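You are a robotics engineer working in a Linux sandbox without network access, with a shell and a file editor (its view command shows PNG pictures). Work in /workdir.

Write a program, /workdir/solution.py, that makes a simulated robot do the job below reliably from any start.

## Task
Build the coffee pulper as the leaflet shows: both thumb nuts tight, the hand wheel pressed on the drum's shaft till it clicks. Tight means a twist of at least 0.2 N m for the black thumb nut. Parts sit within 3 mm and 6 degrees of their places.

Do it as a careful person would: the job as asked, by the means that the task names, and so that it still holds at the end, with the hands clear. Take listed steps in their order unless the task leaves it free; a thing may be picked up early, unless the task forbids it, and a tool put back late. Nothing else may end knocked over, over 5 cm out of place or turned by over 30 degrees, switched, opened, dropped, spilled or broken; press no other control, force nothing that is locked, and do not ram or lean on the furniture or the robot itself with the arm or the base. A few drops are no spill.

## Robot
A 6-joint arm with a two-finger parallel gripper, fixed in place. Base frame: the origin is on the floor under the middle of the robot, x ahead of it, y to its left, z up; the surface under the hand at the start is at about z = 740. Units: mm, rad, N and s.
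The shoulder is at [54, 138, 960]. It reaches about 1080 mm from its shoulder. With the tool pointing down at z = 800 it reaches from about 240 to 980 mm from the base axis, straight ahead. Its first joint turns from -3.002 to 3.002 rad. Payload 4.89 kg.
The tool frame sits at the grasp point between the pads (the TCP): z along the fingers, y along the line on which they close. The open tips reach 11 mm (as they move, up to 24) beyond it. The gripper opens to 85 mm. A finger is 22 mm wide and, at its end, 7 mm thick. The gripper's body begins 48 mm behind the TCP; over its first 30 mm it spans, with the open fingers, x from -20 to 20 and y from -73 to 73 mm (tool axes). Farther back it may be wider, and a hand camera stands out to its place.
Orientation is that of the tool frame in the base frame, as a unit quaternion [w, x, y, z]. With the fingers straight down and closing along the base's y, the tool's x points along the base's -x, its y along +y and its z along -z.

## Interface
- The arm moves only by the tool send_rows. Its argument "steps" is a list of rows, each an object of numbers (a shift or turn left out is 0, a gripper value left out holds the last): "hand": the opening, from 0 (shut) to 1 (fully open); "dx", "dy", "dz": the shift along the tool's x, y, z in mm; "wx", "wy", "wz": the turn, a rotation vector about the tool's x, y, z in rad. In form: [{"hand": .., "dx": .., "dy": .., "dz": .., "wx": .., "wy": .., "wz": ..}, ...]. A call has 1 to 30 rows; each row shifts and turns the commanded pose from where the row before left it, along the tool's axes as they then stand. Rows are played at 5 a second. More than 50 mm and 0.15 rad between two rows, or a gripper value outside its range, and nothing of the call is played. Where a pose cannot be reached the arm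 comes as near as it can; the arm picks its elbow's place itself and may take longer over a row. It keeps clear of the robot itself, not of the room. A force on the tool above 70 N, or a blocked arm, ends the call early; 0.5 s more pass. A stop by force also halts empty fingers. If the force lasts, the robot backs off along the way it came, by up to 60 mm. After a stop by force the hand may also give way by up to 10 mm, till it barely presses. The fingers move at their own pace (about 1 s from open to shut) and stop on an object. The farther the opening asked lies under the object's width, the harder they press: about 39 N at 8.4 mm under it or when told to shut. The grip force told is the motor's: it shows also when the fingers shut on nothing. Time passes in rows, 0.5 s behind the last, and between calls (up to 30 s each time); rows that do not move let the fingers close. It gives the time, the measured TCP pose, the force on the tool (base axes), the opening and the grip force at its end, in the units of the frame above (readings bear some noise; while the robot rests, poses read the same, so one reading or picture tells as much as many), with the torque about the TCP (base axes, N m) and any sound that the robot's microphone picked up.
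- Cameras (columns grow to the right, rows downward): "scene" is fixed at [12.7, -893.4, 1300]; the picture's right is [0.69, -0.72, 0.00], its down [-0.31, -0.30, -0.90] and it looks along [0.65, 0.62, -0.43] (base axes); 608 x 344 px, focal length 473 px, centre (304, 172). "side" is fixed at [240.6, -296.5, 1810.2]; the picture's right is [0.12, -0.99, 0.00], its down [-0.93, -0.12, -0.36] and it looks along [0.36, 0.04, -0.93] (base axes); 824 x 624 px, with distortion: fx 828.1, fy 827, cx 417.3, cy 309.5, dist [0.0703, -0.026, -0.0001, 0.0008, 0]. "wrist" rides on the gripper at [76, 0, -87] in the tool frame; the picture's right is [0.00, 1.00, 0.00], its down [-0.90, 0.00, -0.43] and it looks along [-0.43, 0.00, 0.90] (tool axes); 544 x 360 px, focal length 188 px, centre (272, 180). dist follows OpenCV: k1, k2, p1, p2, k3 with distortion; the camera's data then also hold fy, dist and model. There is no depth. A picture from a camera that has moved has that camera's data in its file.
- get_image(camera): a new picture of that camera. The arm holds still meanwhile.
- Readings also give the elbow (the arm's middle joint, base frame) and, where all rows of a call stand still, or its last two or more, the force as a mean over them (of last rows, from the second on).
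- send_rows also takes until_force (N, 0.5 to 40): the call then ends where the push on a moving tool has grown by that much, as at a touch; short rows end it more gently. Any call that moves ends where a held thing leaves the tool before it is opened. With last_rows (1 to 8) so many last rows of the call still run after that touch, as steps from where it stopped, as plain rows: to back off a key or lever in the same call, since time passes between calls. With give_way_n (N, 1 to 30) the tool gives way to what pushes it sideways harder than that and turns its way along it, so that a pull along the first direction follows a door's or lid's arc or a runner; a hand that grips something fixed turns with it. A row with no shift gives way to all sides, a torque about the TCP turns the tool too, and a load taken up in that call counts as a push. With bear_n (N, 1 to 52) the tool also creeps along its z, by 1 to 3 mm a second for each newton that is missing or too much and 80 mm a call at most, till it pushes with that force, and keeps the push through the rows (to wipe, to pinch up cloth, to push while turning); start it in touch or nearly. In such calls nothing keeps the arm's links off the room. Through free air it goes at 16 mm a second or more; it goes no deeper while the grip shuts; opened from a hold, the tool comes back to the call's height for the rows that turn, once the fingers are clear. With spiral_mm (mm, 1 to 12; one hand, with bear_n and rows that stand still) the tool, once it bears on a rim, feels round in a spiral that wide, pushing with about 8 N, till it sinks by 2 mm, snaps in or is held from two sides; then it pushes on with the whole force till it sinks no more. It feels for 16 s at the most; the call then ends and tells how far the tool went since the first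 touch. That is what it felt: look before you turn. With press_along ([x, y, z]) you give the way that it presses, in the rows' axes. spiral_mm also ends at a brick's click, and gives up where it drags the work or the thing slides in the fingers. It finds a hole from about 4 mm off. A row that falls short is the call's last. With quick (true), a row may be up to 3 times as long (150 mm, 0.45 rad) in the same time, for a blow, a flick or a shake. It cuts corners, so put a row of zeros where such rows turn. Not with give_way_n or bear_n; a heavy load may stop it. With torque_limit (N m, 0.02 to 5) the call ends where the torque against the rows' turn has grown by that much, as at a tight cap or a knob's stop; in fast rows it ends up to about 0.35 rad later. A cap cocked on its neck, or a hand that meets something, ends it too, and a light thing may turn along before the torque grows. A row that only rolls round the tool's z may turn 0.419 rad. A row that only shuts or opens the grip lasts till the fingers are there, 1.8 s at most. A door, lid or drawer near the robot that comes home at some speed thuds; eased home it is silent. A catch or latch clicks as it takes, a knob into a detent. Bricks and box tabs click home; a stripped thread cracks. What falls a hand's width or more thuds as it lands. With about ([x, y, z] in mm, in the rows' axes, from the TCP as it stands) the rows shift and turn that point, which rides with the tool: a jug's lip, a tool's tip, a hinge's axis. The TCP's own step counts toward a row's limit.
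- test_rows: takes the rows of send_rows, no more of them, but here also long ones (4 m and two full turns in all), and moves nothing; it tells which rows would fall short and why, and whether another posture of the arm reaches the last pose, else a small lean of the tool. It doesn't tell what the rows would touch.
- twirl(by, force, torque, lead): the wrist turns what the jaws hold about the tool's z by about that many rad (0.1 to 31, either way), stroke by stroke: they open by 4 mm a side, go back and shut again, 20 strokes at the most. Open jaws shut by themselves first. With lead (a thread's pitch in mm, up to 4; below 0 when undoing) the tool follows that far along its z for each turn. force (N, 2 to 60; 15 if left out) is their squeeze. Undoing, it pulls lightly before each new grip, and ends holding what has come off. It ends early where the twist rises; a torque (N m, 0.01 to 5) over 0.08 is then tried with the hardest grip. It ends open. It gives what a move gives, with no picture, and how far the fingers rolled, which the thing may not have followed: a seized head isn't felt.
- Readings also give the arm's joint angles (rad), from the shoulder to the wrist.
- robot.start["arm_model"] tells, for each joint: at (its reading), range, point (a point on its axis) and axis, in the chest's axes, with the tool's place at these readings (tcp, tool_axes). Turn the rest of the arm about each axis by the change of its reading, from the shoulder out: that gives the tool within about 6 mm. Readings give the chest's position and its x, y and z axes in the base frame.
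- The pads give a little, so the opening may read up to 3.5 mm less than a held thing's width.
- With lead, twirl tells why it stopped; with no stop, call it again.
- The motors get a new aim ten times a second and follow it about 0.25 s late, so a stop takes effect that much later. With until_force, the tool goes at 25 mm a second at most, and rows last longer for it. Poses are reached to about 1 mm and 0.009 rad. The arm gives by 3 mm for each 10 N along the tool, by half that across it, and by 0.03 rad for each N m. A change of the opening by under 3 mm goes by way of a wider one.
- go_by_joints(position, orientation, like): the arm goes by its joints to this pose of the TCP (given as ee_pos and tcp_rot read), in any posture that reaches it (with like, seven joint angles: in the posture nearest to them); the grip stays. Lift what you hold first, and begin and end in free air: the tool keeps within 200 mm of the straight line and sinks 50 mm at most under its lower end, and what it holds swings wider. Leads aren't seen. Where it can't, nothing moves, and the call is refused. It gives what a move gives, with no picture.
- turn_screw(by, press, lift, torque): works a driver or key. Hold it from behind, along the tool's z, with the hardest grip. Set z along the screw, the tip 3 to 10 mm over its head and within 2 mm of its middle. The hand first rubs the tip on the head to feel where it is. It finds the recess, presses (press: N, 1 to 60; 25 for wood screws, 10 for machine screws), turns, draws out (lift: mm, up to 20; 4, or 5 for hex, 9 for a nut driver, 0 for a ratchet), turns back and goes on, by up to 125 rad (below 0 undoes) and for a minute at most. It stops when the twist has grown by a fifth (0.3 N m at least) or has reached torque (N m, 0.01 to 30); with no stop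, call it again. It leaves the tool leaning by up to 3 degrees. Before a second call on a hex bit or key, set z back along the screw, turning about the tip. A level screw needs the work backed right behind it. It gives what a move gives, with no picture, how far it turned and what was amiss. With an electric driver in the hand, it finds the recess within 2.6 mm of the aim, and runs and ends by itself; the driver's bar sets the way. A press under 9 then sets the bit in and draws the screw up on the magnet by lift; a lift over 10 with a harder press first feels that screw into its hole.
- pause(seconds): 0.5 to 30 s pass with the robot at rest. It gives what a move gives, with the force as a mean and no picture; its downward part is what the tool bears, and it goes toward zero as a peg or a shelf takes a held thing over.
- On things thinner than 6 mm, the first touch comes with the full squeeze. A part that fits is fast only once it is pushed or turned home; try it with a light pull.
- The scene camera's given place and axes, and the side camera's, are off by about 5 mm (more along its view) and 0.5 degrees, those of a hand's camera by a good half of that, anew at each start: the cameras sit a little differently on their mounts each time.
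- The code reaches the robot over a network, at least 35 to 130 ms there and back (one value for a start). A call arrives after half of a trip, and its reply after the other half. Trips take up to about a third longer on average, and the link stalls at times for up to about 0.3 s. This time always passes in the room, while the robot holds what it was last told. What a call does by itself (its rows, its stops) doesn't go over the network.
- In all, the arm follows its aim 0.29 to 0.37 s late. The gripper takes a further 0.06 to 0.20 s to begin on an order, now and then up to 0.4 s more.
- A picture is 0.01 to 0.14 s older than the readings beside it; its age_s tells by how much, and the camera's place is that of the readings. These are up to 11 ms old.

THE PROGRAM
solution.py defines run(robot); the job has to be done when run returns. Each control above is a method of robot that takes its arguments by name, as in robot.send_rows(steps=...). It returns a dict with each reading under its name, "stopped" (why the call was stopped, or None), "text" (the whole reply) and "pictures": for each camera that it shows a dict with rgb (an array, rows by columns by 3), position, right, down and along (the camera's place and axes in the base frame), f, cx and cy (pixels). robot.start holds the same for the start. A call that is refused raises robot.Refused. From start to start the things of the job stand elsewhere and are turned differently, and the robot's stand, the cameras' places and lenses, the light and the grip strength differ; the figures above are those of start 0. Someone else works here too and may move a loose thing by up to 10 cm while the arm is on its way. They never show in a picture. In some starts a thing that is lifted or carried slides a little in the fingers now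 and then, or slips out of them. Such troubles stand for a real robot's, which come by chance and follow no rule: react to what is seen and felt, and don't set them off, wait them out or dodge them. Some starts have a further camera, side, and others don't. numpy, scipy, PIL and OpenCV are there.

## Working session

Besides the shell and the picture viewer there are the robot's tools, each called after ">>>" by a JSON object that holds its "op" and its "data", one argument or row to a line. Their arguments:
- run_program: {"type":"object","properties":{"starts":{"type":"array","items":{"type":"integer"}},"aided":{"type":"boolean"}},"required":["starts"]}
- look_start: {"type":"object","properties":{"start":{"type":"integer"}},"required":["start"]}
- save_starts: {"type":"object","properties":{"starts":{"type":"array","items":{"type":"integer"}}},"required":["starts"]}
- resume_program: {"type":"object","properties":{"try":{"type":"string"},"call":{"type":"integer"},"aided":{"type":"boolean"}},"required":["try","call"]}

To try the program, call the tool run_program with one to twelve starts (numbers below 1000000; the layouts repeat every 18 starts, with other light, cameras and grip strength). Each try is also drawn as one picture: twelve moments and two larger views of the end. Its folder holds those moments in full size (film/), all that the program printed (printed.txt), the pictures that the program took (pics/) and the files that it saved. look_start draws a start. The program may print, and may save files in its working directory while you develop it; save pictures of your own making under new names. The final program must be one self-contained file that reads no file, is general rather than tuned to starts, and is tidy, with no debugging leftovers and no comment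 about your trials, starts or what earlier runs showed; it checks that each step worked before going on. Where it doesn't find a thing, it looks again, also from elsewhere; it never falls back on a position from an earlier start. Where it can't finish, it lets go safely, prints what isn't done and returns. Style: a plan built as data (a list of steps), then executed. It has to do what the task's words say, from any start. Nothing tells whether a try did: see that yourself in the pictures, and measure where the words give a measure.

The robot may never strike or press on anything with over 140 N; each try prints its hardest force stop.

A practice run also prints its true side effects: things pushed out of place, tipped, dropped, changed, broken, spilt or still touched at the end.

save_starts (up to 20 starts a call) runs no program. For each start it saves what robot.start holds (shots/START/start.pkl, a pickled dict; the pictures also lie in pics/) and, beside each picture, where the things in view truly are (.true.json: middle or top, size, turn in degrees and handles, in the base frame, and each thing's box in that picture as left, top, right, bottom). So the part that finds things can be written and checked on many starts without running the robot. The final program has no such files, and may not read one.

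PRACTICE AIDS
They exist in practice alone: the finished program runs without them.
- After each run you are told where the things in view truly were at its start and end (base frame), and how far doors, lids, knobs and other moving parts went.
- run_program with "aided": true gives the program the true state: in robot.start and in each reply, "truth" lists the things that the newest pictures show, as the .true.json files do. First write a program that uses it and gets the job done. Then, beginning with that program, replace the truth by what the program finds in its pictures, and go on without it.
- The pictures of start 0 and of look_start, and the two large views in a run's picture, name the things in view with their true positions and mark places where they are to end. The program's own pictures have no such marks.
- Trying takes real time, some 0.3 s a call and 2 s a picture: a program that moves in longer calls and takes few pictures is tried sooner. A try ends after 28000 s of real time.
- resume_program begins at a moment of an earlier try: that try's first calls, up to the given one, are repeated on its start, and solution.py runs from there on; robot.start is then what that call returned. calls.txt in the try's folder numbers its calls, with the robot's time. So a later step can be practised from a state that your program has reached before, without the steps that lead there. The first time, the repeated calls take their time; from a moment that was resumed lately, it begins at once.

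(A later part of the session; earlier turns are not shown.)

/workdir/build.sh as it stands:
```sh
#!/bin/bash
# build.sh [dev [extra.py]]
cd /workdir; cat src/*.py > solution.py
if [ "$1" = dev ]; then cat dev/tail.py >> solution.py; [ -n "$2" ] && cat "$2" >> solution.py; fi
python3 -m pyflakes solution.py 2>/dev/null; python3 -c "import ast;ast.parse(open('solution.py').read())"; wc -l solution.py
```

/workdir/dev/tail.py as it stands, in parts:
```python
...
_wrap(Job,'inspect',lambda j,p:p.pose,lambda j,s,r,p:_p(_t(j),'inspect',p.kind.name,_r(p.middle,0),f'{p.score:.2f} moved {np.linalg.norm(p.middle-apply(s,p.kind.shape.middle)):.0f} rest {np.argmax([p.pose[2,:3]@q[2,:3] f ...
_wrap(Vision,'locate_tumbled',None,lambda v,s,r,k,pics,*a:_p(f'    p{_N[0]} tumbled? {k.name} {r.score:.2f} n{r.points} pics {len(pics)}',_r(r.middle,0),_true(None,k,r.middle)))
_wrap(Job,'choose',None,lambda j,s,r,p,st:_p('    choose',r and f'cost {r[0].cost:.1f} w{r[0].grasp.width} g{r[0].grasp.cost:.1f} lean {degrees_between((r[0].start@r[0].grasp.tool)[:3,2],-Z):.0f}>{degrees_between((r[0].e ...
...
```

```bash
cd /workdir && sed -n 1,300p src/f_job.py
```

```text
# ---------------------------------------------------------------- the plan

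@dataclass(eq=False)
class Step:
    """One part of the leaflet. Poses and offsets count in the frame's axes: x along the drum, y to the back, z up.

    way: the offsets by which the part comes to its seat; all but the first lie just before a tight place.
    short: how far above its seat it is let go, the best first.
    perches: places on the pulper where it may lie while the hand takes it anew.
    """
    name: str
    kind: Kind
    seat: np.ndarray
    way: tuple
    short: tuple = (0,)
    screw: bool = False
    click: bool = False
    perches: tuple = ()


PLAN = [
    Step("the drum", DRUM, shift(0, 0, 74) @ turn(Y, 90), ((0, 0, 48), (0, 0, 38), (0, 0, 17)), short=(0, 6, 12, 18, 24, 32)),
    Step("the right bearing cap", CAP, shift(67, 0, 80), ((0, 0, 40), (0, 0, 28))),
    Step("the left bearing cap", CAP, shift(-67, 0, 80), ((0, 0, 40), (0, 0, 28))),
    Step("the right thumb nut", NUT, shift(67, 22, 92), ((0, 0, 22), (0, 0, 10)), short=(6,), screw=True),
    Step("the left thumb nut", NUT, shift(-67, 22, 92), ((0, 0, 22), (0, 0, 10)), short=(6,), screw=True),
    Step("the breast plate", PLATE, shift(0, -39.5, 32), ((0, 0, 68), (0, 0, 53))),
    Step("the bean chute", CHUTE, shift(0, -66.3, 9), ((0, -5, 35), (0, -4, 12), (0, 0, 9.5))),
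    Step("the hopper", HOPPER, shift(0, 0, 104), ((0, 0, 32), (0, 0, 18))),
    Step("the hand wheel", WHEEL, shift(86, 0, 74) @ turn(Y, 90), ((36, 0, 0), (25, 0, 0)), click=True,
         perches=(shift(30, -15, 162), shift(-30, -15, 162), shift(0, -40, 162), shift(0, 8, 162),
                  *(shift(x, y, 172) @ turn(X, 180) for x in (-15, 15) for y in (-40, 9.5)))),
]

NUT_TORQUE = 0.3
NUT_PITCH = 1.0
SCREW_GRASP = Grasp(NUT, shift(z=15.5 + tip_reach(26)) @ DOWN, 26)
MOVES_PER_STEP = 14
SURVEY_Z = 1045.0
# Reach and bearing (against the frame's) of the survey's pictures; a further survey takes the other set.
SURVEYS = ([(450, a) for a in (25, -25)] + [(590, a) for a in (-27, -9, 9, 27)] + [(800, a) for a in (27, 9, -9, -27)],
           [(720, a) for a in (-38, -19, 0, 19, 38)] + [(480, a) for a in (36, 12, -12, -36)])
# The views from which the camera's mount is measured on the frame: distance, side, behind, yaw and lean.
CALIBRATION = ((230, 0.3, 0.12, -75, 0), (260, -0.3, 0.12, -40, 30), (200, 0, 0.12, 0, 0),
               (260, 0.3, 0.12, 40, 30), (230, -0.3, 0.12, 75, 0), (300, 0, 0.12, 0, -15))


# ---------------------------------------------------------------- the job

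class Job:
    def __init__(self, robot):
        self.robot, self.arm, self.vision = robot, Arm(robot), Vision()
        self.bench = Bench(self.arm.kin)
        self.frame = Thing(FRAME, np.eye(4))
        self.seated = {}
        self.part = self.grasp = self.marks = self.dropped = None
        self.decoys = []
        self.bare = np.zeros((0, 3))
        self.surveys = itertools.cycle(SURVEYS)

    # ------------------------------------------------------------ moving and looking

    def travel(self, T):
        """Goes to a pose by a clear way, and makes up for what the arm is off at its end. It returns if it falls short."""
        arm, origin = self.arm, self.arm.aim
        rows = self.bench.route(origin, T, self.grasp.width if self.grasp else arm.opening, self.grasp)
        stop = arm.follow(rows + [T, T])
        if not stop and gap(arm.at, T)[0] > 2.5:
            stop = arm.follow([T] * 3)
            short = not stop and gap(arm.at, T)[0] > 20
            if short:
                arm.follow(rows[::-1] + [origin] * 3)
            arm.aim = pose(arm.at[:3, 3], arm.aim[:3, :3])
            if short:
                self.check_grip()
                raise NoWay("the arm fell short")
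            stop = stop or arm.line([T], 4)
        self.check_grip()
        if stop:
            raise Mishap(stop)

    def check_grip(self):
        if self.grasp and self.arm.width < 0.6 * self.grasp.width:
            self.dropped, self.part.score, self.part.awkward = self.part, 0.0, True
            self.let_go(levelled(self.grasp.part_at(self.arm.at), TABLE_Z).pose)
            raise Mishap("it has slipped out of the fingers")

    def let_go(self, T):
        self.arm.grip(opening_for(self.grasp.width, RELEASE_SPARE))
        self.part.pose, self.grasp = T, None
        self.bench.things.insert(0, self.part)

    def release(self, T):
        self.let_go(T)
        self.arm.line([self.arm.aim @ shift(z=-BACK)], 5, until_force=12)

    def look(self):
        """A picture from where the hand is. What the hand holds is checked for a slide, then masked out."""
        arm, grasp = self.arm, self.grasp
        view = self.robot.get_image(camera="wrist")["pictures"]["wrist"], arm.at, arm.width, self.vision.mount
        picture = Picture(*view)
        if not grasp:
            return picture
        pads = arm.at @ shift(z=tip_reach(grasp.width) - 6)
        T = self.vision.slid(grasp.part_at(arm.at), pads, picture, self.marks)
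        if T is not None:
            self.grasp = Grasp(grasp.kind, inv(T) @ arm.at, grasp.width)
        self.marks = self.marks or self.vision.marks(self.grasp.part_at(arm.at), pads, picture)
        return Picture(*view, self.grasp.part_at(arm.at))

    def look_at(self, target, *view):
        self.travel(self.bench.viewpoint(target, self.arm.width, self.grasp, *view))
        return self.look()

    def near_side(self, target):
        return 1 if turn(Z, self.bench.bearing(target))[:3, 1] @ (self.arm.at[:3, 3] - target) > 0 else -1

    def look_around(self, target, distance):
        side = 0.45 * self.near_side(target)
        return [self.look_at(target, distance, *view) for view in ((side, 0.38), (-side, 0.38), (0, -0.05))]

    def look_from_all_sides(self, part):
        """Pictures round a part. While its pose is unknown, the hand keeps above wherever it may have landed."""
        pictures, target, floor = [], np.maximum(part.middle, (-np.inf, -np.inf, TABLE_Z + 30)), self.bench.cruise_floor
        if not part.score:
            tops = [apply(thing.pose, thing.kind.shape.corners)[:, 2].max() for thing in (self.frame, *self.seated.values())]
            self.bench.cruise_floor = max(tops) + part.kind.shape.radius
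        try:
            for yaw in (-160, -110, -55, 0, 55, 110, 160):
                with contextlib.suppress(NoWay):
                    pictures.append(self.look_at(target, 200, 0, 0.3, yaw, 15))
        finally:
            self.bench.cruise_floor = floor
        return pictures

    def move_frame(self, T):
        """Gives the frame, and what sits on it, a new pose. Returns the change."""
        change = T @ inv(self.frame.pose)
        for thing in (self.frame, *self.seated.values()):
            thing.pose = change @ thing.pose
        return change

    def check_frame(self, pictures):
        seen = self.vision.fit(self.frame, pictures, self.bench.others(self.frame), NUDGED)
        if seen.points > 80 and seen.score < 0.18 or gap(seen.pose, self.frame.pose)[0] > 5:
            raise Mishap("the frame has moved")
        return self.move_frame(seen.pose)

    # ------------------------------------------------------------ finding things

    def bearings(self):
        """Where the frame may be: toward the largest patch of its blue in each first picture, then all round the front."""
        for data in self.robot.start["pictures"].values():
            blue = (self.vision.tinted(log_colours(np.asarray(data["rgb"])), BLUE) > 0.35).astype(np.uint8)
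            _, _, stats, centres = cv2.connectedComponentsWithStats(cv2.erode(blue, np.ones((3, 3))))
            for u, v in centres[1:][np.argsort(-stats[1:, cv2.CC_STAT_AREA])[:1]]:
                ray = (np.multiply(u - data["cx"], data["right"]) + np.multiply(v - data["cy"], data["down"])) / data["f"] + data["along"]
                point = data["position"] + ray * (TABLE_Z + 50 - data["position"][2]) / min(ray[2], -0.01)
                if 300 < np.linalg.norm((point - self.arm.kin.base[:3, 3])[:2]) < 1000:
                    yield self.bench.bearing(point)
        yield from (self.bench.bearing(self.arm.at[:3, 3]), 0, 50, -50)

    def scan(self, bearing):
        """Pictures of the table round a bearing, and the frame as it shows in them."""
        pictures = []
        for reach, angle in next(self.surveys):
            self.travel(pose((*self.arm.kin.base[:2, 3], SURVEY_Z)) @ turn(Z, bearing + angle) @ shift(reach) @ DOWN)
            pictures.append(self.look())
        self.vision.balance(pictures)
        middle = apply(self.arm.kin.base @ turn(Z, bearing), (660, 0, 0))
        return pictures, self.vision.locate(FRAME, pictures, [], middle, 360)

    def begin(self):
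        """Finds the frame, measures the camera's mount on it, and finds everything else."""
        for bearing in self.bearings():
            pictures, self.frame = self.scan(bearing)
            if self.frame.score > 0.8 * LIKELY:
                break
        else:
            raise Mishap("the frame is nowhere to be seen")
        self.bench.things = [self.frame, self.vision.locate(LEAFLET, pictures, [self.frame], self.frame.middle, 520)]
        self.bench.cruise_floor = TABLE_Z + 80
        close = [self.look_at(self.frame.middle, *view) for view in CALIBRATION]
        for reaches in ((6, 5, 4, 3, 3, 2), (3, 2, 1.5, 1.5, 1, 1, 1)):
            self.frame.pose = self.vision.fit(self.frame, pictures + close, [], LEVEL, reaches, calibrate=True).pose
        self.take_stock(pictures)
        self.bench.cruise_floor = TABLE_Z + 50

    def survey(self):
        pictures, frame = self.scan(self.bench.bearing(self.frame.middle))
        known = self.vision.judge(self.frame, pictures, list(self.seated.values()), LEVEL)
        if max(known.score, frame.score) < 0.6 * LIKELY:
            raise Mishap("the frame is nowhere to be seen")
        self.move_frame(max(known, frame, key=lambda thing: thing.score).pose)
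        self.take_stock(pictures)

    def take_stock(self, pictures):
        """Confirms what is known, searches for the rest, the large things first, and notes where the table is bare."""
        things = [self.frame, *self.seated.values()]
        wanted = [LEAFLET, BOARD, BOARD, *sorted((step.kind for step in PLAN if step not in self.seated), key=lambda kind: -kind.shape.radius)]
        for thing in [thing for thing in self.bench.things if thing not in things]:
            seen = thing if thing.awkward else self.vision.resolve(thing, pictures, self.bench.others(thing))
            if seen.score > 1.4 * LIKELY and thing.kind in wanted:
                things.append(seen)
                wanted.remove(thing.kind)
        for kind in wanted:
            thing = self.sight(kind, pictures, things + [decoy for decoy in self.decoys if decoy.kind is kind], self.frame.middle, 520)
            if thing.score > 0.8 * kind.least or kind is LEAFLET:
                things.append(thing)
            elif kind.pinches:
                self.decoys = []
        self.bench.things = things
        view = Overhead(self.vision, pictures, [], WOOD, self.frame.middle[:2] - 450, 10, 90)
        bare = cv2.erode((view.layer(TABLE_Z)[8] > 0.12).astype(np.uint8), cv2.getStructuringElement(cv2.MORPH_ELLIPSE, (15, 15)), borderValue=0)
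        self.bare = np.array([(*(view.corner + 20 * cell[::-1]), TABLE_Z) for cell in np.argwhere(bare[::2, ::2])]).reshape(-1, 3)

    def sight(self, kind, pictures, others, around, half):
        """The best match for a kind within a square."""
        found = self.vision.locate(kind, pictures, others, around, half)
        # The plate's faces look alike, so it keeps the heading that it has beside the drum.
        if kind is PLATE and any(other.kind is DRUM and other.pose[:3, 2] @ found.pose[:3, 0] < -0.9 for other in others):
            found.pose = found.pose @ turn(Z, 180)
        return found

    def inspect(self, part):
        """Looks at a loose part from close by, and from all sides if that leaves doubt. Forgets it if it is not there."""
        others, pictures = self.bench.others(part), []
        with contextlib.suppress(NoWay):
            for _ in range(0 if part.awkward else 3):
                target = part.middle
                pictures = self.look_around(target, 150 + part.kind.shape.radius)
                seen = self.match(part, pictures, others)
                if seen.score < 1.2 * LIKELY:
                    break
                part.pose, part.score = seen.pose, seen.score
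                if np.linalg.norm(part.middle - target) < 30:
                    if seen.score > part.kind.least + 0.09:
                        return self.refresh_neighbours(part, pictures)
                    break
        pictures += self.look_from_all_sides(part)
        seen = Thing(part.kind, part.pose)
        if len(pictures) > 2:
            seen, tumbled = self.match(part, pictures, others), self.vision.locate_tumbled(part, pictures, others)
            seen = tumbled if tumbled.score > seen.score + 0.04 else seen
        if seen.score < part.kind.least * (0.85 if np.linalg.norm(seen.middle - self.frame.middle) < 120 else 1):
            self.bench.things.remove(part)
            self.decoys.append(part)
            raise Mishap("it is not where it was")
        part.pose, part.score, part.awkward = seen.pose, seen.score, True
        self.refresh_neighbours(part, pictures)

    def match(self, part, pictures, others):
        """A part as the pictures show it at its place, or at rest nearby if that is clearly better."""
        seen = self.vision.resolve(part, pictures, others)
        found = self.sight(part.kind, pictures, others, part.middle, 130)
        return found if found.score > seen.score + 0.04 else seen

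    def refresh_neighbours(self, part, pictures):
        for thing in self.bench.others(part):
            fixed = thing is self.frame or thing in self.seated.values()
            if not fixed and thing.kind.shape.least_depth(apply(inv(thing.pose), [part.middle]), 100) < 100:
                seen = self.vision.resolve(thing, pictures, self.bench.others(thing))
                if seen.score > SURE:
                    thing.pose = seen.pose

    def loose(self):
        return [thing for thing in self.bench.things if thing.kind.pinches and thing not in self.seated.values()]

    # ------------------------------------------------------------ choosing a move

    def rest_poses(self, part):
        """Poses for a part on the two roomiest handy spots of the bare table."""
        room = np.full(len(self.bare), 170.0)
        for thing in self.bench.others(part):
            room = np.minimum(room, thing.kind.shape.depth(apply(inv(thing.pose), self.bare + 5 * Z)) + 70 * (thing.kind is BOARD))
        merit = room - 0.4 * np.abs(np.linalg.norm((self.bare - self.arm.kin.base[:3, 3])[:, :2], axis=1) - 520)
        merit[room < part.kind.shape.radius + 25] = -np.inf
        spots = []
        while len(spots) < 2 and np.isfinite(merit).any():
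            spots.append(self.bare[merit.argmax()])
            merit[np.linalg.norm(self.bare - spots[-1], axis=1) < 150] = -np.inf
        return [pose(spot) @ turn(Z, yaw) @ rest for rest in part.kind.rests for spot in spots for yaw in distinct_yaws(part.kind, rest)[::5]]

    def perch_poses(self, part, step):
        poses = [self.frame.pose @ perch @ turn(Z, yaw) for perch in step.perches for yaw in range(0, 360, 30)]
        return [T for T in poses if all(clearance(part.kind.shape, shift(z=3) @ T, other.kind.shape, other.pose) > 2
                                        for other in self.seated.values())]

    def distance_to_seat(self, part, step):
        return np.linalg.norm(part.middle - apply(self.frame.pose @ step.seat, part.kind.shape.middle))

    def way_out(self, part):
        """The offset by which a tumbled part comes free: as nearly straight up as its neighbours allow."""
        def merit(offset):
            rooms = [min(clearance(part.kind.shape, pose(share * offset) @ part.pose, other.kind.shape, other.pose, 10)
                         for other in self.bench.others(part)) for share in (0.12, 0.25, 0.4, 0.6, 0.8, 1)]
            return np.minimum(rooms, 0.5).sum() + 0.1 * rooms[-1] + offset[2] / 20
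```

```bash
cd /workdir && sed -n 300,600p src/f_job.py; cat dev/pl.py dev/t5.py dev/lg.sh dev/ed.py dev/drop.py
```

```text
        ways = unit(list(itertools.product((0, -1, 1), (0, -1, 1), (0.15, 1, 3)))) @ self.frame.pose[:3, :3].T
        return [max(40 * ways, key=merit)]

    def choose(self, part, step):
        """The part's next move, and whether that brings it to its seat; None if there is no way."""
        F = self.frame.pose
        way = step.way @ F[:3, :3].T
        source = Site(self.bench, part, part.pose, self.way_out(part) if part.awkward else way if self.distance_to_seat(part, step) < 25 else LIFT)
        rests = lru_cache(lambda: [Site(self.bench, part, T) for T in self.rest_poses(part) + self.perch_poses(part, step)])
        for short in step.short:
            goal = Site(self.bench, part, F @ shift(z=short) @ step.seat, way, RELEASE_SPARE)
            move = link(goal, goal) and first_move(source, goal, rests)
            if move:
                return move, move.target is goal
        return None

    def make_room(self, part, step):
        """Moves away a loose neighbour that keeps the fingers from the part, or else pushes the part into the open."""
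        for other in sorted(self.loose(), key=lambda thing: np.linalg.norm(thing.middle - part.middle))[1:3]:
            if np.linalg.norm(other.middle - part.middle) > 250:
                break
            self.bench.things.remove(other)
            helps = self.choose(part, step)
            self.bench.things.append(other)
            if helps:
                self.inspect(other)
                source = Site(self.bench, other, other.pose)
                moves = [link(source, Site(self.bench, other, T)) for T in self.rest_poses(other) if T[2, 2] > 0.99 or other.kind is DRUM]
                if any(moves):
                    move = min(filter(None, moves), key=lambda move: move.cost)
                    self.pick(other, move)
                    return self.set_down(move.end)
        self.nudge(part)

    def nudge(self, part):
        """Pushes a part along with the shut fingers."""
        arm, push = self.arm, self.bench.best_push(part, self.bare)
        if not push:
            raise Mishap("there is no way to grasp it")
        start, offset = push
        arm.opening = 0
        self.travel(start @ shift(z=-BACK))
        if not arm.line([start], 3, until_force=6):
            arm.settle(start)
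            arm.line([pose(offset) @ arm.aim], 3, until_force=12)
            part.pose = pose(arm.at[:3, 3] - start[:3, 3]) @ part.pose
        arm.line([pose(-5 * unit(offset)) @ arm.aim, pose(-5 * unit(offset)) @ arm.aim @ shift(z=-BACK)], 5, until_force=12)
        part.score, part.awkward = 0.0, True
        self.inspect(part)

    # ------------------------------------------------------------ picking and placing

    def pick(self, part, move):
        """Takes a part up. The grasp counts as a miss till the part has come free."""
        arm, grasp = self.arm, move.grasp
        part.pose, arm.opening = move.start, opening_for(grasp.width, PICK_SPARE)
        self.bench.misses.append(part.pose @ grasp.tool)
        self.travel(part.pose @ grasp.tool @ shift(z=-BACK))
        seen = self.vision.fit(part, [self.look()], self.bench.others(part), NUDGED, (5, 4, 3, 2, 1.5, 1))
        if seen.points > 30 and seen.score < 0.45 * part.score or np.linalg.norm(seen.middle - part.middle) > 3:
            raise Mishap("it has been moved")
        T = seen.pose @ grasp.tool
        blocked = arm.line([T @ shift(z=-12)], 4, until_force=8)
        if not blocked:
            arm.settle(T @ shift(z=-12))
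            blocked = arm.line([arm.aim @ shift(z=12)], 2.5, until_force=6) and gap(arm.at, T)[0] > 2
        if not blocked:
            arm.grip(0)
        if blocked or abs(arm.width - grasp.width) > 2.5:
            arm.grip(opening_for(grasp.width, PICK_SPARE))
            arm.line([arm.aim @ shift(z=-BACK)], 5, until_force=12)
            raise Mishap("the fingers did not get hold of it")
        miss = apply(inv(T), arm.at[:3, 3])
        self.part, self.grasp = part, Grasp(part.kind, grasp.tool @ shift(miss[0], 0, miss[2]), grasp.width)
        self.marks, self.decoys, part.awkward = None, [], False
        self.bench.things.remove(part)
        self.look()
        stop = arm.line([pose(offset) @ arm.aim for offset in move.source.way[::-1]], 4, until_force=18)
        self.check_grip()
        if stop:
            self.release(seen.pose)
            raise Mishap("it does not come free")
        self.bench.misses.pop()

    def stops(self, T, way):
        """The tool's poses along a way to a pose of the part, checked for the part as it is held now."""
        site = Site(self.bench, self.part, T, way, RELEASE_SPARE, [self.grasp], strict=False)
        site.check(0, 0)
        if np.isinf(site.costs[0, 0]):
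            raise Mishap("it does not lie well in the fingers")
        return [pose(offset) @ T @ self.grasp.tool for offset in way]

    def set_down(self, T):
        """Lowers the held part till it rests at a pose, and lets go."""
        self.travel(self.stops(T, LIFT)[0])
        self.look()
        start = self.stops(T, LIFT)[0]
        self.arm.line([start, shift(z=-LIFT[0][2] - 5) @ start], 2.5, until_force=4)
        self.check_grip()
        self.release(T)

    def fit_in(self, T, way, step):
        """Brings the held part to its seat, and lets go."""
        arm = self.arm
        pictures = [self.look_at(self.frame.middle, 220, 0.7 * self.near_side(self.frame.middle))]
        T = self.check_frame(pictures) @ T
        self.travel(self.stops(T, way)[0])
        for _ in range(3):
            T = self.check_frame(pictures + [self.look()]) @ T
            stops, pictures = self.stops(T, way), []
            if self.push_home(T, stops, way[-1], step.click):
                return self.release(T)
            arm.line([U for U in stops[::-1] if (U - arm.at)[:3, 3] @ way[-1] > 0], 3, until_force=15)
            self.check_grip()
        raise Mishap("it does not go in")

    def push_home(self, T, stops, last, click):
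        """Feels the part along its way, and round in a spiral where it is held up. Returns whether it has arrived."""
        arm, out = self.arm, unit(last)
        arm.heard = ""

        def left():
            return (self.grasp.part_at(arm.at).middle - apply(T, self.part.kind.shape.middle)) @ out

        def clicked():
            return "snap" in arm.heard or "click" in arm.heard

        held_up = arm.line(stops[:1], 2.5, until_force=7)
        for here, there in zip(stops, stops[1:] + [pose(-5 * out) @ T @ self.grasp.tool]):
            if not held_up:
                arm.settle(here, inv(self.grasp.tool)[:3, 3])
                held_up = arm.line([there @ inv(here) @ arm.aim], 2, until_force=7)
        self.check_grip()
        if left() > 2 and not clicked():
            arm.follow([arm.aim] * 2, bear_n=8, spiral_mm=4, press_along=list(-out @ arm.aim[:3, :3]))
            self.check_grip()
        if click and left() < 6 and not clicked():
            arm.line([pose(-10 * out) @ arm.aim], 1, until_force=10)
        return clicked() if click else left() < max(3.5, 0.2 * last @ out)

    def lay_aside(self):
        """Sets what the hand holds down on the bare table, else where it came from, else on what is right below."""
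        for lift, strict in ((0, True), (0, False), (5, False), (12, False)):
            poses = self.rest_poses(self.part) + [self.part.pose] * (not strict)
            sites = [Site(self.bench, self.part, shift(z=lift) @ T, grasps=[self.grasp], strict=strict) for T in poses]
            moves = [move for site in sites for move in [link(site, site)] if move]
            for move in sorted(moves, key=lambda move: move.cost - 2 * move.end[2, 2])[:3]:
                with contextlib.suppress(Mishap):
                    self.set_down(move.end)
                if not self.grasp:
                    return
        self.arm.line([shift(z=TABLE_Z - self.arm.aim[2, 3]) @ self.arm.aim], 4, until_force=4)
        self.release(self.grasp.part_at(self.arm.at).pose)

    def screw_down(self, nut, step):
        """Turns a nut that sits on its stud till it is tight."""
        arm, T = self.arm, self.frame.pose @ shift(z=step.short[0]) @ step.seat
        site = Site(self.bench, nut, T, grasps=[SCREW_GRASP])
        move = link(site, site)
        if not move:
            raise Mishap("the hand cannot get over the nut")
        tool, arm.opening = move.end @ SCREW_GRASP.tool, opening_for(SCREW_GRASP.width, PICK_SPARE)
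        self.travel(tool @ shift(z=-BACK))
        arm.line([tool], 4, until_force=8)
        arm.settle(tool)
        tight = any("torque" in (arm.twirl(by=31, force=15, torque=NUT_TORQUE, lead=NUT_PITCH) or "") for _ in range(5))
        arm.line([arm.aim @ shift(z=-BACK)], 5, until_force=12)
        if not tight:
            raise Mishap("the nut does not get tight")
        nut.pose = self.frame.pose @ step.seat

    # ------------------------------------------------------------ the steps

    def sits(self, part, step, pictures):
        """Whether pictures show a part in its seat. It takes the pose that they show."""
        others, seat = self.bench.others(part), Thing(part.kind, self.frame.pose @ step.seat)
        close = self.vision.judge(seat, pictures, others, SEATED, (2, 1.5, 1))
        loose = self.vision.judge(seat, pictures, others, LOOSE)
        seen = close if close.score > 0.75 * loose.score else loose
        off, angle = misfit(part.kind, seen.pose, seat.pose)
        good = seen.score > 1.1 * LIKELY and off < 2.5 and angle < 5
        part.pose = seat.pose if good else seen.pose
        return good

    def carry(self, part, step):
        """Makes a part's next move. Returns whether that has brought it to its seat."""
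        choice = self.choose(part, step)
        if not choice:
            self.make_room(part, step)
            return False
        move, last = choice
        self.pick(part, move)
        if last:
            self.fit_in(move.end, move.target.way, step)
            part.pose = self.frame.pose @ step.seat
        else:
            self.set_down(move.end)
        return last

    def advance(self, step):
        """Makes one move for a step, and checks the step if that was its last."""
        parts = [thing for thing in self.loose() if thing.kind is step.kind]
        if not parts:
            parts = [Thing(step.kind, self.frame.pose @ pose(FRAME.shape.middle - step.kind.shape.middle), awkward=True)]
            self.bench.things += parts
        part = min(parts, key=lambda thing: self.distance_to_seat(thing, step))
        self.inspect(part)
        there = self.distance_to_seat(part, step) < (8 if step.screw else 2) and not step.click
        if there or self.carry(part, step):
            if step.screw:
                self.screw_down(part, step)
            pictures = self.look_around(part.middle, 200)
            self.check_frame(pictures)
            if not self.sits(part, step, pictures) and not step.click:
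                raise Mishap("it does not sit right")
            self.seated[step] = part

    def back_off(self):
        """Feels its way to where the hand has room."""
        arm = self.arm

        def room(T):
            return self.bench.room(T, arm.width, self.bench.things, self.grasp)

        def merit(T):
            rooms = [room(U) for U in blend(arm.aim, T, 6)]
            return min(rooms) + 0.2 * rooms[-1]

        for _ in range(3):
            if room(arm.aim) < 10:
                ways = [pose(BACK * unit(way)) @ arm.aim for way in itertools.product((0, -1, 1), (0, -1, 1), (1, 0)) if any(way)]
                arm.line([max([arm.aim @ shift(z=-BACK)] * (not self.grasp) + ways, key=merit)], 4, until_force=15)
                self.check_grip()

    def recover(self):
        """Draws the hand back and empties it, and looks for a dropped part where it fell."""
        self.back_off()
        if self.grasp:
            self.lay_aside()
        part, self.dropped = self.dropped, None
        if part:
            self.inspect(part)

    def do(self, step):
        """Works at a step till it is done, looking over the whole table after each mishap. Returns whether it is done."""
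        upset = False
        for _ in range(MOVES_PER_STEP):
            try:
                if upset:
                    self.recover()
                    self.survey()
                upset = False
                self.advance(step)
            except (Mishap, self.robot.Refused) as mishap:
                print(f"{step.name}: {mishap}")
                upset = True
            if step in self.seated:
                return True
        return False

    def finish(self):
        """Leaves the hand empty and clear of everything."""
        self.dropped = None
        self.recover()
        self.travel(self.bench.climb(self.arm.aim, SURVEY_Z)[-1])


def run(robot):
    job = Job(robot)
    try:
        job.begin()
        for step in PLAN:
            if not job.do(step):
                break
            print(f"{step.name}: in place")
        job.finish()
    except (Mishap, robot.Refused) as mishap:
        print(mishap)
    left = [step.name for step in PLAN if step not in job.seated]
    print("Not done: " + ", ".join(left) if left else "The pulper is built.")
exec(open('/workdir/dev/t5.py').read())
def world(lay):
    rb=R(); rb.start=pickle.load(open(f'/workdir/shots/{lay}/start.pkl','rb')); j=Job(rb)
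    T=[true_thing(t) for t in TRUTH[lay] if t['name'].split()[-1] in KINDS]
    for t in T:
        if t.kind in (CAP,WHEEL,HOPPER) and abs(apply(t.pose,t.kind.shape.corners)[:,2].min()-749)>1.5: t.pose=shift(z=max(0,749-apply(t.pose,t.kind.shape.corners)[:,2].min()) if apply(t.pose,t.kind.shape.corners)[:,2].min()>741.5 else 0)@t.pose
    j.frame=[t for t in T if t.kind is FRAME][0]; j.bench.things=T; j.bench.cruise_floor=TABLE_Z+50
    b=j.bench.bearing(j.frame.middle); leaf=[t for t in T if t.kind is LEAFLET][0]
    j.bare=np.array([apply(j.arm.kin.base*1@turn(Z,b+a),(d,0,0))*(1,1,0)+(0,0,740) for d in range(440,700,20) for a in range(-25,26,3)])
    return j
def step_through(j,step,verbose=True):
    out=[]
    for _ in range(4):
        part=min([t for t in j.loose() if t.kind is step.kind],key=lambda t:j.distance_to_seat(t,step))
        c=j.choose(part,step)
        if not c: out.append('NONE'); break
        m,last=c; b=j.bench; tag=f'{m.cost:.1f}'
        try:
            V=b.viewpoint(part.middle,85,None,150+part.kind.shape.radius,0,-0.05); part.pose=m.start; w=opening_for(m.grasp.width,PICK_SPARE)
            b.route(V,m.start@m.grasp.tool@shift(z=-BACK),w,None); b.things.remove(part)
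            A=pose(m.source.way[0])@m.start@m.grasp.tool; j.arm.at=A
            if last:
                V=b.viewpoint(j.frame.middle,m.grasp.width,m.grasp,220,0.7*j.near_side(j.frame.middle)); b.route(A,V,m.grasp.width,m.grasp); A=V
            b.route(A,pose(m.target.way[0])@m.end@m.grasp.tool,m.grasp.width,m.grasp)
            part.pose=m.end; b.things.append(part)
            b.route(m.end@m.grasp.tool@shift(z=-BACK),b.viewpoint(part.middle,85,None,200,0.45,0.38),opening_for(m.grasp.width,RELEASE_SPARE),None)
        except Mishap as e: tag+='!'+str(e)[12:]
        if part not in b.things: b.things.append(part)
        part.pose=m.end
        if last:
            sh=m.end[2,3]-(j.frame.pose@step.seat)[2,3]
            out.append(tag+(f'+{sh:.0f}' if step.kind is DRUM and sh>1 else '')); break
        out.append(tag+'>')
    part.pose=j.frame.pose@step.seat; j.seated[step]=part
    return ''.join(out)
if sys.argv[0].endswith('pl.py'):
  for lay in map(int,sys.argv[1].split(',')):
    j=world(lay); t0=time.time(); print(lay,' '.join(f'{s.kind.name[:2]} {step_through(j,s)}' for s in PLAN),f'{time.time()-t0:.0f}s',flush=True)
exec(open('/workdir/dev/v.py').read())
class R: pass
def job(run,n,start):
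    rb=R(); rb.start=pickle.load(open(f'/workdir/shots/{start%18}/start.pkl','rb')); j=Job(rb)
    d=rec(run,n); j.vision,p,j.bench.things,g=setup(d); j.frame=[t for t in j.bench.things if t.kind is FRAME][0]; j.bench.cruise_floor=TABLE_Z+50
    j.bare=d.get('bare'); j.arm.aim=j.arm.at=d['at']
    for st in PLAN:
        for t in j.bench.things:
            if t.kind is st.kind and j.distance_to_seat(t,st)<1: j.seated[st]=t
    return j
def say(c):
    if not c: return print(None)
    m=c[0]; print(f'cost {m.cost:.1f} w{m.grasp.width} g{m.grasp.cost:.1f} lean {degrees_between((m.start@m.grasp.tool)[:3,2],-Z):.0f}>{degrees_between((m.end@m.grasp.tool)[:3,2],-Z):.0f}',c[1],r(m.end[:3,3]),r(m.end[2,:3]))
#!/bin/bash
# lg.sh RUN : the unusual lines of each log
for d in /workdir/runs/$1*; do echo "== $(basename $d)"; grep -v -E "in place|twirl.*rose|^    picked|sits True|inspect .* moved [01] rest 0 tilt [0-2] |choose cost [0-2]\.[0-9] .*[0-9] $|^\[[0-9]+\|c[23][0-9]\|p16\] stock" $d/log.txt | grep -v -E "push .* -> \[-?[01](\.[0-9])?,-?[01](\.[0-9])?,-?[01](\.[0-9])?\] F \[-?[0-4],-?[0-4],-?[0-4]\] True" | sed -e 's/stopped in row [0-9]*: //; s/it sank and bears again, or is held from two sides/SPIRAL-sank/; s/the force on the tool changed by as much as was asked.*as the tool got/touch/; s/   ! send_rows/ !/; s/the held thing left the tool/LEFT/' | uniq -c | sed 's/^ *1 //' | cut -c1-${2:-170}; done
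def edit(path,*pairs):
    p='/workdir/src/'+path; s=open(p).read()
    for a,b in zip(pairs[::2],pairs[1::2]):
        if isinstance(a,tuple):
            i=s.index(a[0]); j=s.index(a[1],i) if a[1] else len(s); assert s.count(a[0])==1,a[0]; s=s[:i]+b+s[j:]
        else:
            assert s.count(a)==1,(s.count(a),a); s=s.replace(a,b)
    open(p,'w').write(s)

# ---- dev only: let each part go once near the frame, to practise the recovery
MOVES_PER_STEP=7
_DROPPED=set(); _fit_in=Job.fit_in
def _drop(self,T,way,step):
    if step in _DROPPED or step.name in _SKIP: return _fit_in(self,T,way,step)
    _DROPPED.add(step)
    rng=np.random.default_rng(int(abs(self.frame.pose[0,3])//20)+PLAN.index(step)*101+_SEED)
    for _ in range(20):
        off=np.array([*rng.normal(0,22,2),rng.uniform(0,25)])
        U=pose(off)@self.stops(T,way)[0]
        if self.bench.room(U,self.grasp.width+10,self.bench.things,self.grasp)>5: break
    self.travel(U); _p(_t(self),'DROP',step.name,_r(off@self.frame.pose[:3,:3],0))
    self.arm.grip(self.grasp.width+12); self.robot.pause(seconds=1); self.arm.grip(0); self.check_grip()
    self.arm.width=0; self.check_grip()
Job.fit_in=_drop
_do=Job.do
def _do2(self,step):
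    ok=_do(self,step); _p('RESULT',step.name,ok); return ok or step.kind is not DRUM
Job.do=_do2
_SKIP=('the left thumb nut',); _SEED=0
```

```bash
cd /workdir && sed -i "s/tumbled? {k.name}/tumbled? {k.kind.name}/; s/_true(None,k,r.middle)/_true(None,k.kind,r.middle)/" dev/tail.py && cat dev/v.py && (OMP_NUM_THREADS=1 timeout 560 python dev/pl.py 0,1,2,3,4,5,6,7,8 > o1.txt 2>&1 & OMP_NUM_THREADS=1 timeout 560 python dev/pl.py 9,10,11,12,13,14,15,16,17 > o2.txt 2>&1; wait); cat o1.txt o2.txt
```

```text
exec(open('/workdir/dev/load.py').read())
def rec(run,n): return pickle.load(open(glob.glob(f'/workdir/runs/{run}/p{n:03d}.pkl')[0],'rb'))
def setup(d):
    v=Vision(); v.mount=d['mount']; v.wood=d['wood']
    things=[Thing(KINDS[k],T) for k,T in d['things']]
    g=d['grasp'] and Grasp(KINDS[d['grasp'][0]],d['grasp'][1],d['grasp'][2])
    return v,Picture(d['pic'],d['at'],d['width'],d['mount']),things,g
def r(x,n=1): return np.round(np.asarray(x,float),n).tolist()
def dd(A,B): M=inv(B)@A; return f'{r(M[:3,3])}{r(np.degrees(rotvec(M)))}'
def show(run,ns,overlay=True,cols=2,scale=1.5,out='/workdir/o.png',crop=None):
    ims=[]
    for n in ns:
        d=rec(run,n); v,p,things,g=setup(d)
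        th=[t for t in things if t.kind not in (BOARD,LEAFLET)]+([g.part_at(d['at'])] if g else [])
        im=draw(v,p,th if overlay else [],scale=scale)
        if crop: im=im[int(crop[1]*scale):int(crop[3]*scale),int(crop[0]*scale):int(crop[2]*scale)].copy()
        cv2.putText(im,str(n),(5,18),0,0.6,(255,255,0),2); ims.append(im)
    while len(ims)%cols: ims.append(ims[0]*0)
    cv2.imwrite(out,np.vstack([np.hstack(ims[i:i+cols]) for i in range(0,len(ims),cols)])[...,::-1])
if __name__=='__main__' and len(sys.argv)>2 and sys.argv[0].endswith('v.py'):
    show(sys.argv[1],[int(a) for a in sys.argv[2].split(',')],overlay=len(sys.argv)<4 or sys.argv[3]=='1')
0 dr 2.0 ca 3.0 ca 3.0 nu 0.4 nu 0.4 pl 1.2 ch 1.4 ho 0.9 wh 3.6 18s
1 dr 2.1 ca 2.9 ca 2.8 nu 0.6 nu 0.7 pl 1.7 ch 1.0 ho 0.3 wh 0.4>6.3 14s
2 dr 2.6 ca 3.3 ca 3.0 nu 0.4 nu 0.6 pl 1.4 ch 1.3 ho 0.6 wh 2.9 17s
3 dr 1.8 ca 1.9>2.7 ca 3.4 nu 0.4 nu 0.5 pl 1.2 ch 0.9 ho 0.1 wh 2.5 25s
4 dr 2.2 ca 2.8 ca 2.7 nu 0.6 nu 0.3 pl 2.5 ch 1.0 ho 0.4 wh 0.2>6.0 18s
5 dr 2.2 ca 2.7 ca 2.8 nu 0.5 nu 0.4 pl 1.4 ch 1.1 ho 0.3 wh 0.4>6.1 18s
6 dr 1.9 ca 2.9 ca 2.8 nu 0.4 nu 0.4 pl 1.1 ch 1.0 ho 0.6 wh 0.3>6.1 16s
7 dr 3.3 ca 2.9 ca 2.9 nu 0.4 nu 0.5 pl 1.4 ch 0.3>0.9 ho 0.6 wh 3.4 20s
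8 dr 2.2 ca 3.0 ca 3.2 nu 0.3 nu 0.4 pl 1.7 ch 1.3 ho 0.5 wh 2.9 17s
9 dr 1.8 ca 3.3 ca 2.8 nu 0.6 nu 0.3 pl 1.1 ch 0.8 ho 0.2 wh 3.1 16s
10 dr 1.8 ca 2.9 ca 2.9 nu 0.3 nu 0.4 pl 1.1 ch 0.8 ho 0.5 wh 3.2 12s
11 dr 4.6+24 ca 3.7>3.1 ca 2.9 nu 0.4 nu 4.7>4.1 pl 3.9 ch 1.6 ho 0.7 wh 2.3 107s
12 dr 1.9 ca 2.9 ca 3.0 nu 0.4 nu 0.4 pl 1.3 ch 1.0 ho 0.4 wh 3.0 12s
13 dr 2.2 ca 2.8 ca 3.2 nu 0.4 nu 1.6 pl 2.4 ch 1.3 ho 0.5 wh 2.4 17s
14 dr 2.0 ca 2.8 ca 2.9 nu 0.4 nu 0.5 pl 1.2 ch 1.2 ho 0.6 wh 2.3 23s
15 dr 2.0 ca 2.8 ca 1.8>2.7 nu 0.4 nu 0.3 pl 1.2 ch 1.0 ho 0.2>0.3 wh 0.2>5.9 34s
16 dr 2.0 ca 2.8 ca 3.3 nu 0.5 nu 0.3 pl 1.4 ch 0.9 ho 0.3 wh 0.2>6.0 12s
17 dr 2.1 ca 2.9 ca 3.0 nu 0.4 nu 4.1 pl 1.3 ch 0.7 ho 0.7 wh 2.6 22s
```

```bash
cd /workdir && rm -rf /tmp/src_020 && cp -r src /tmp/src_020 && ./build.sh dev
```

```text
1868 solution.py
```

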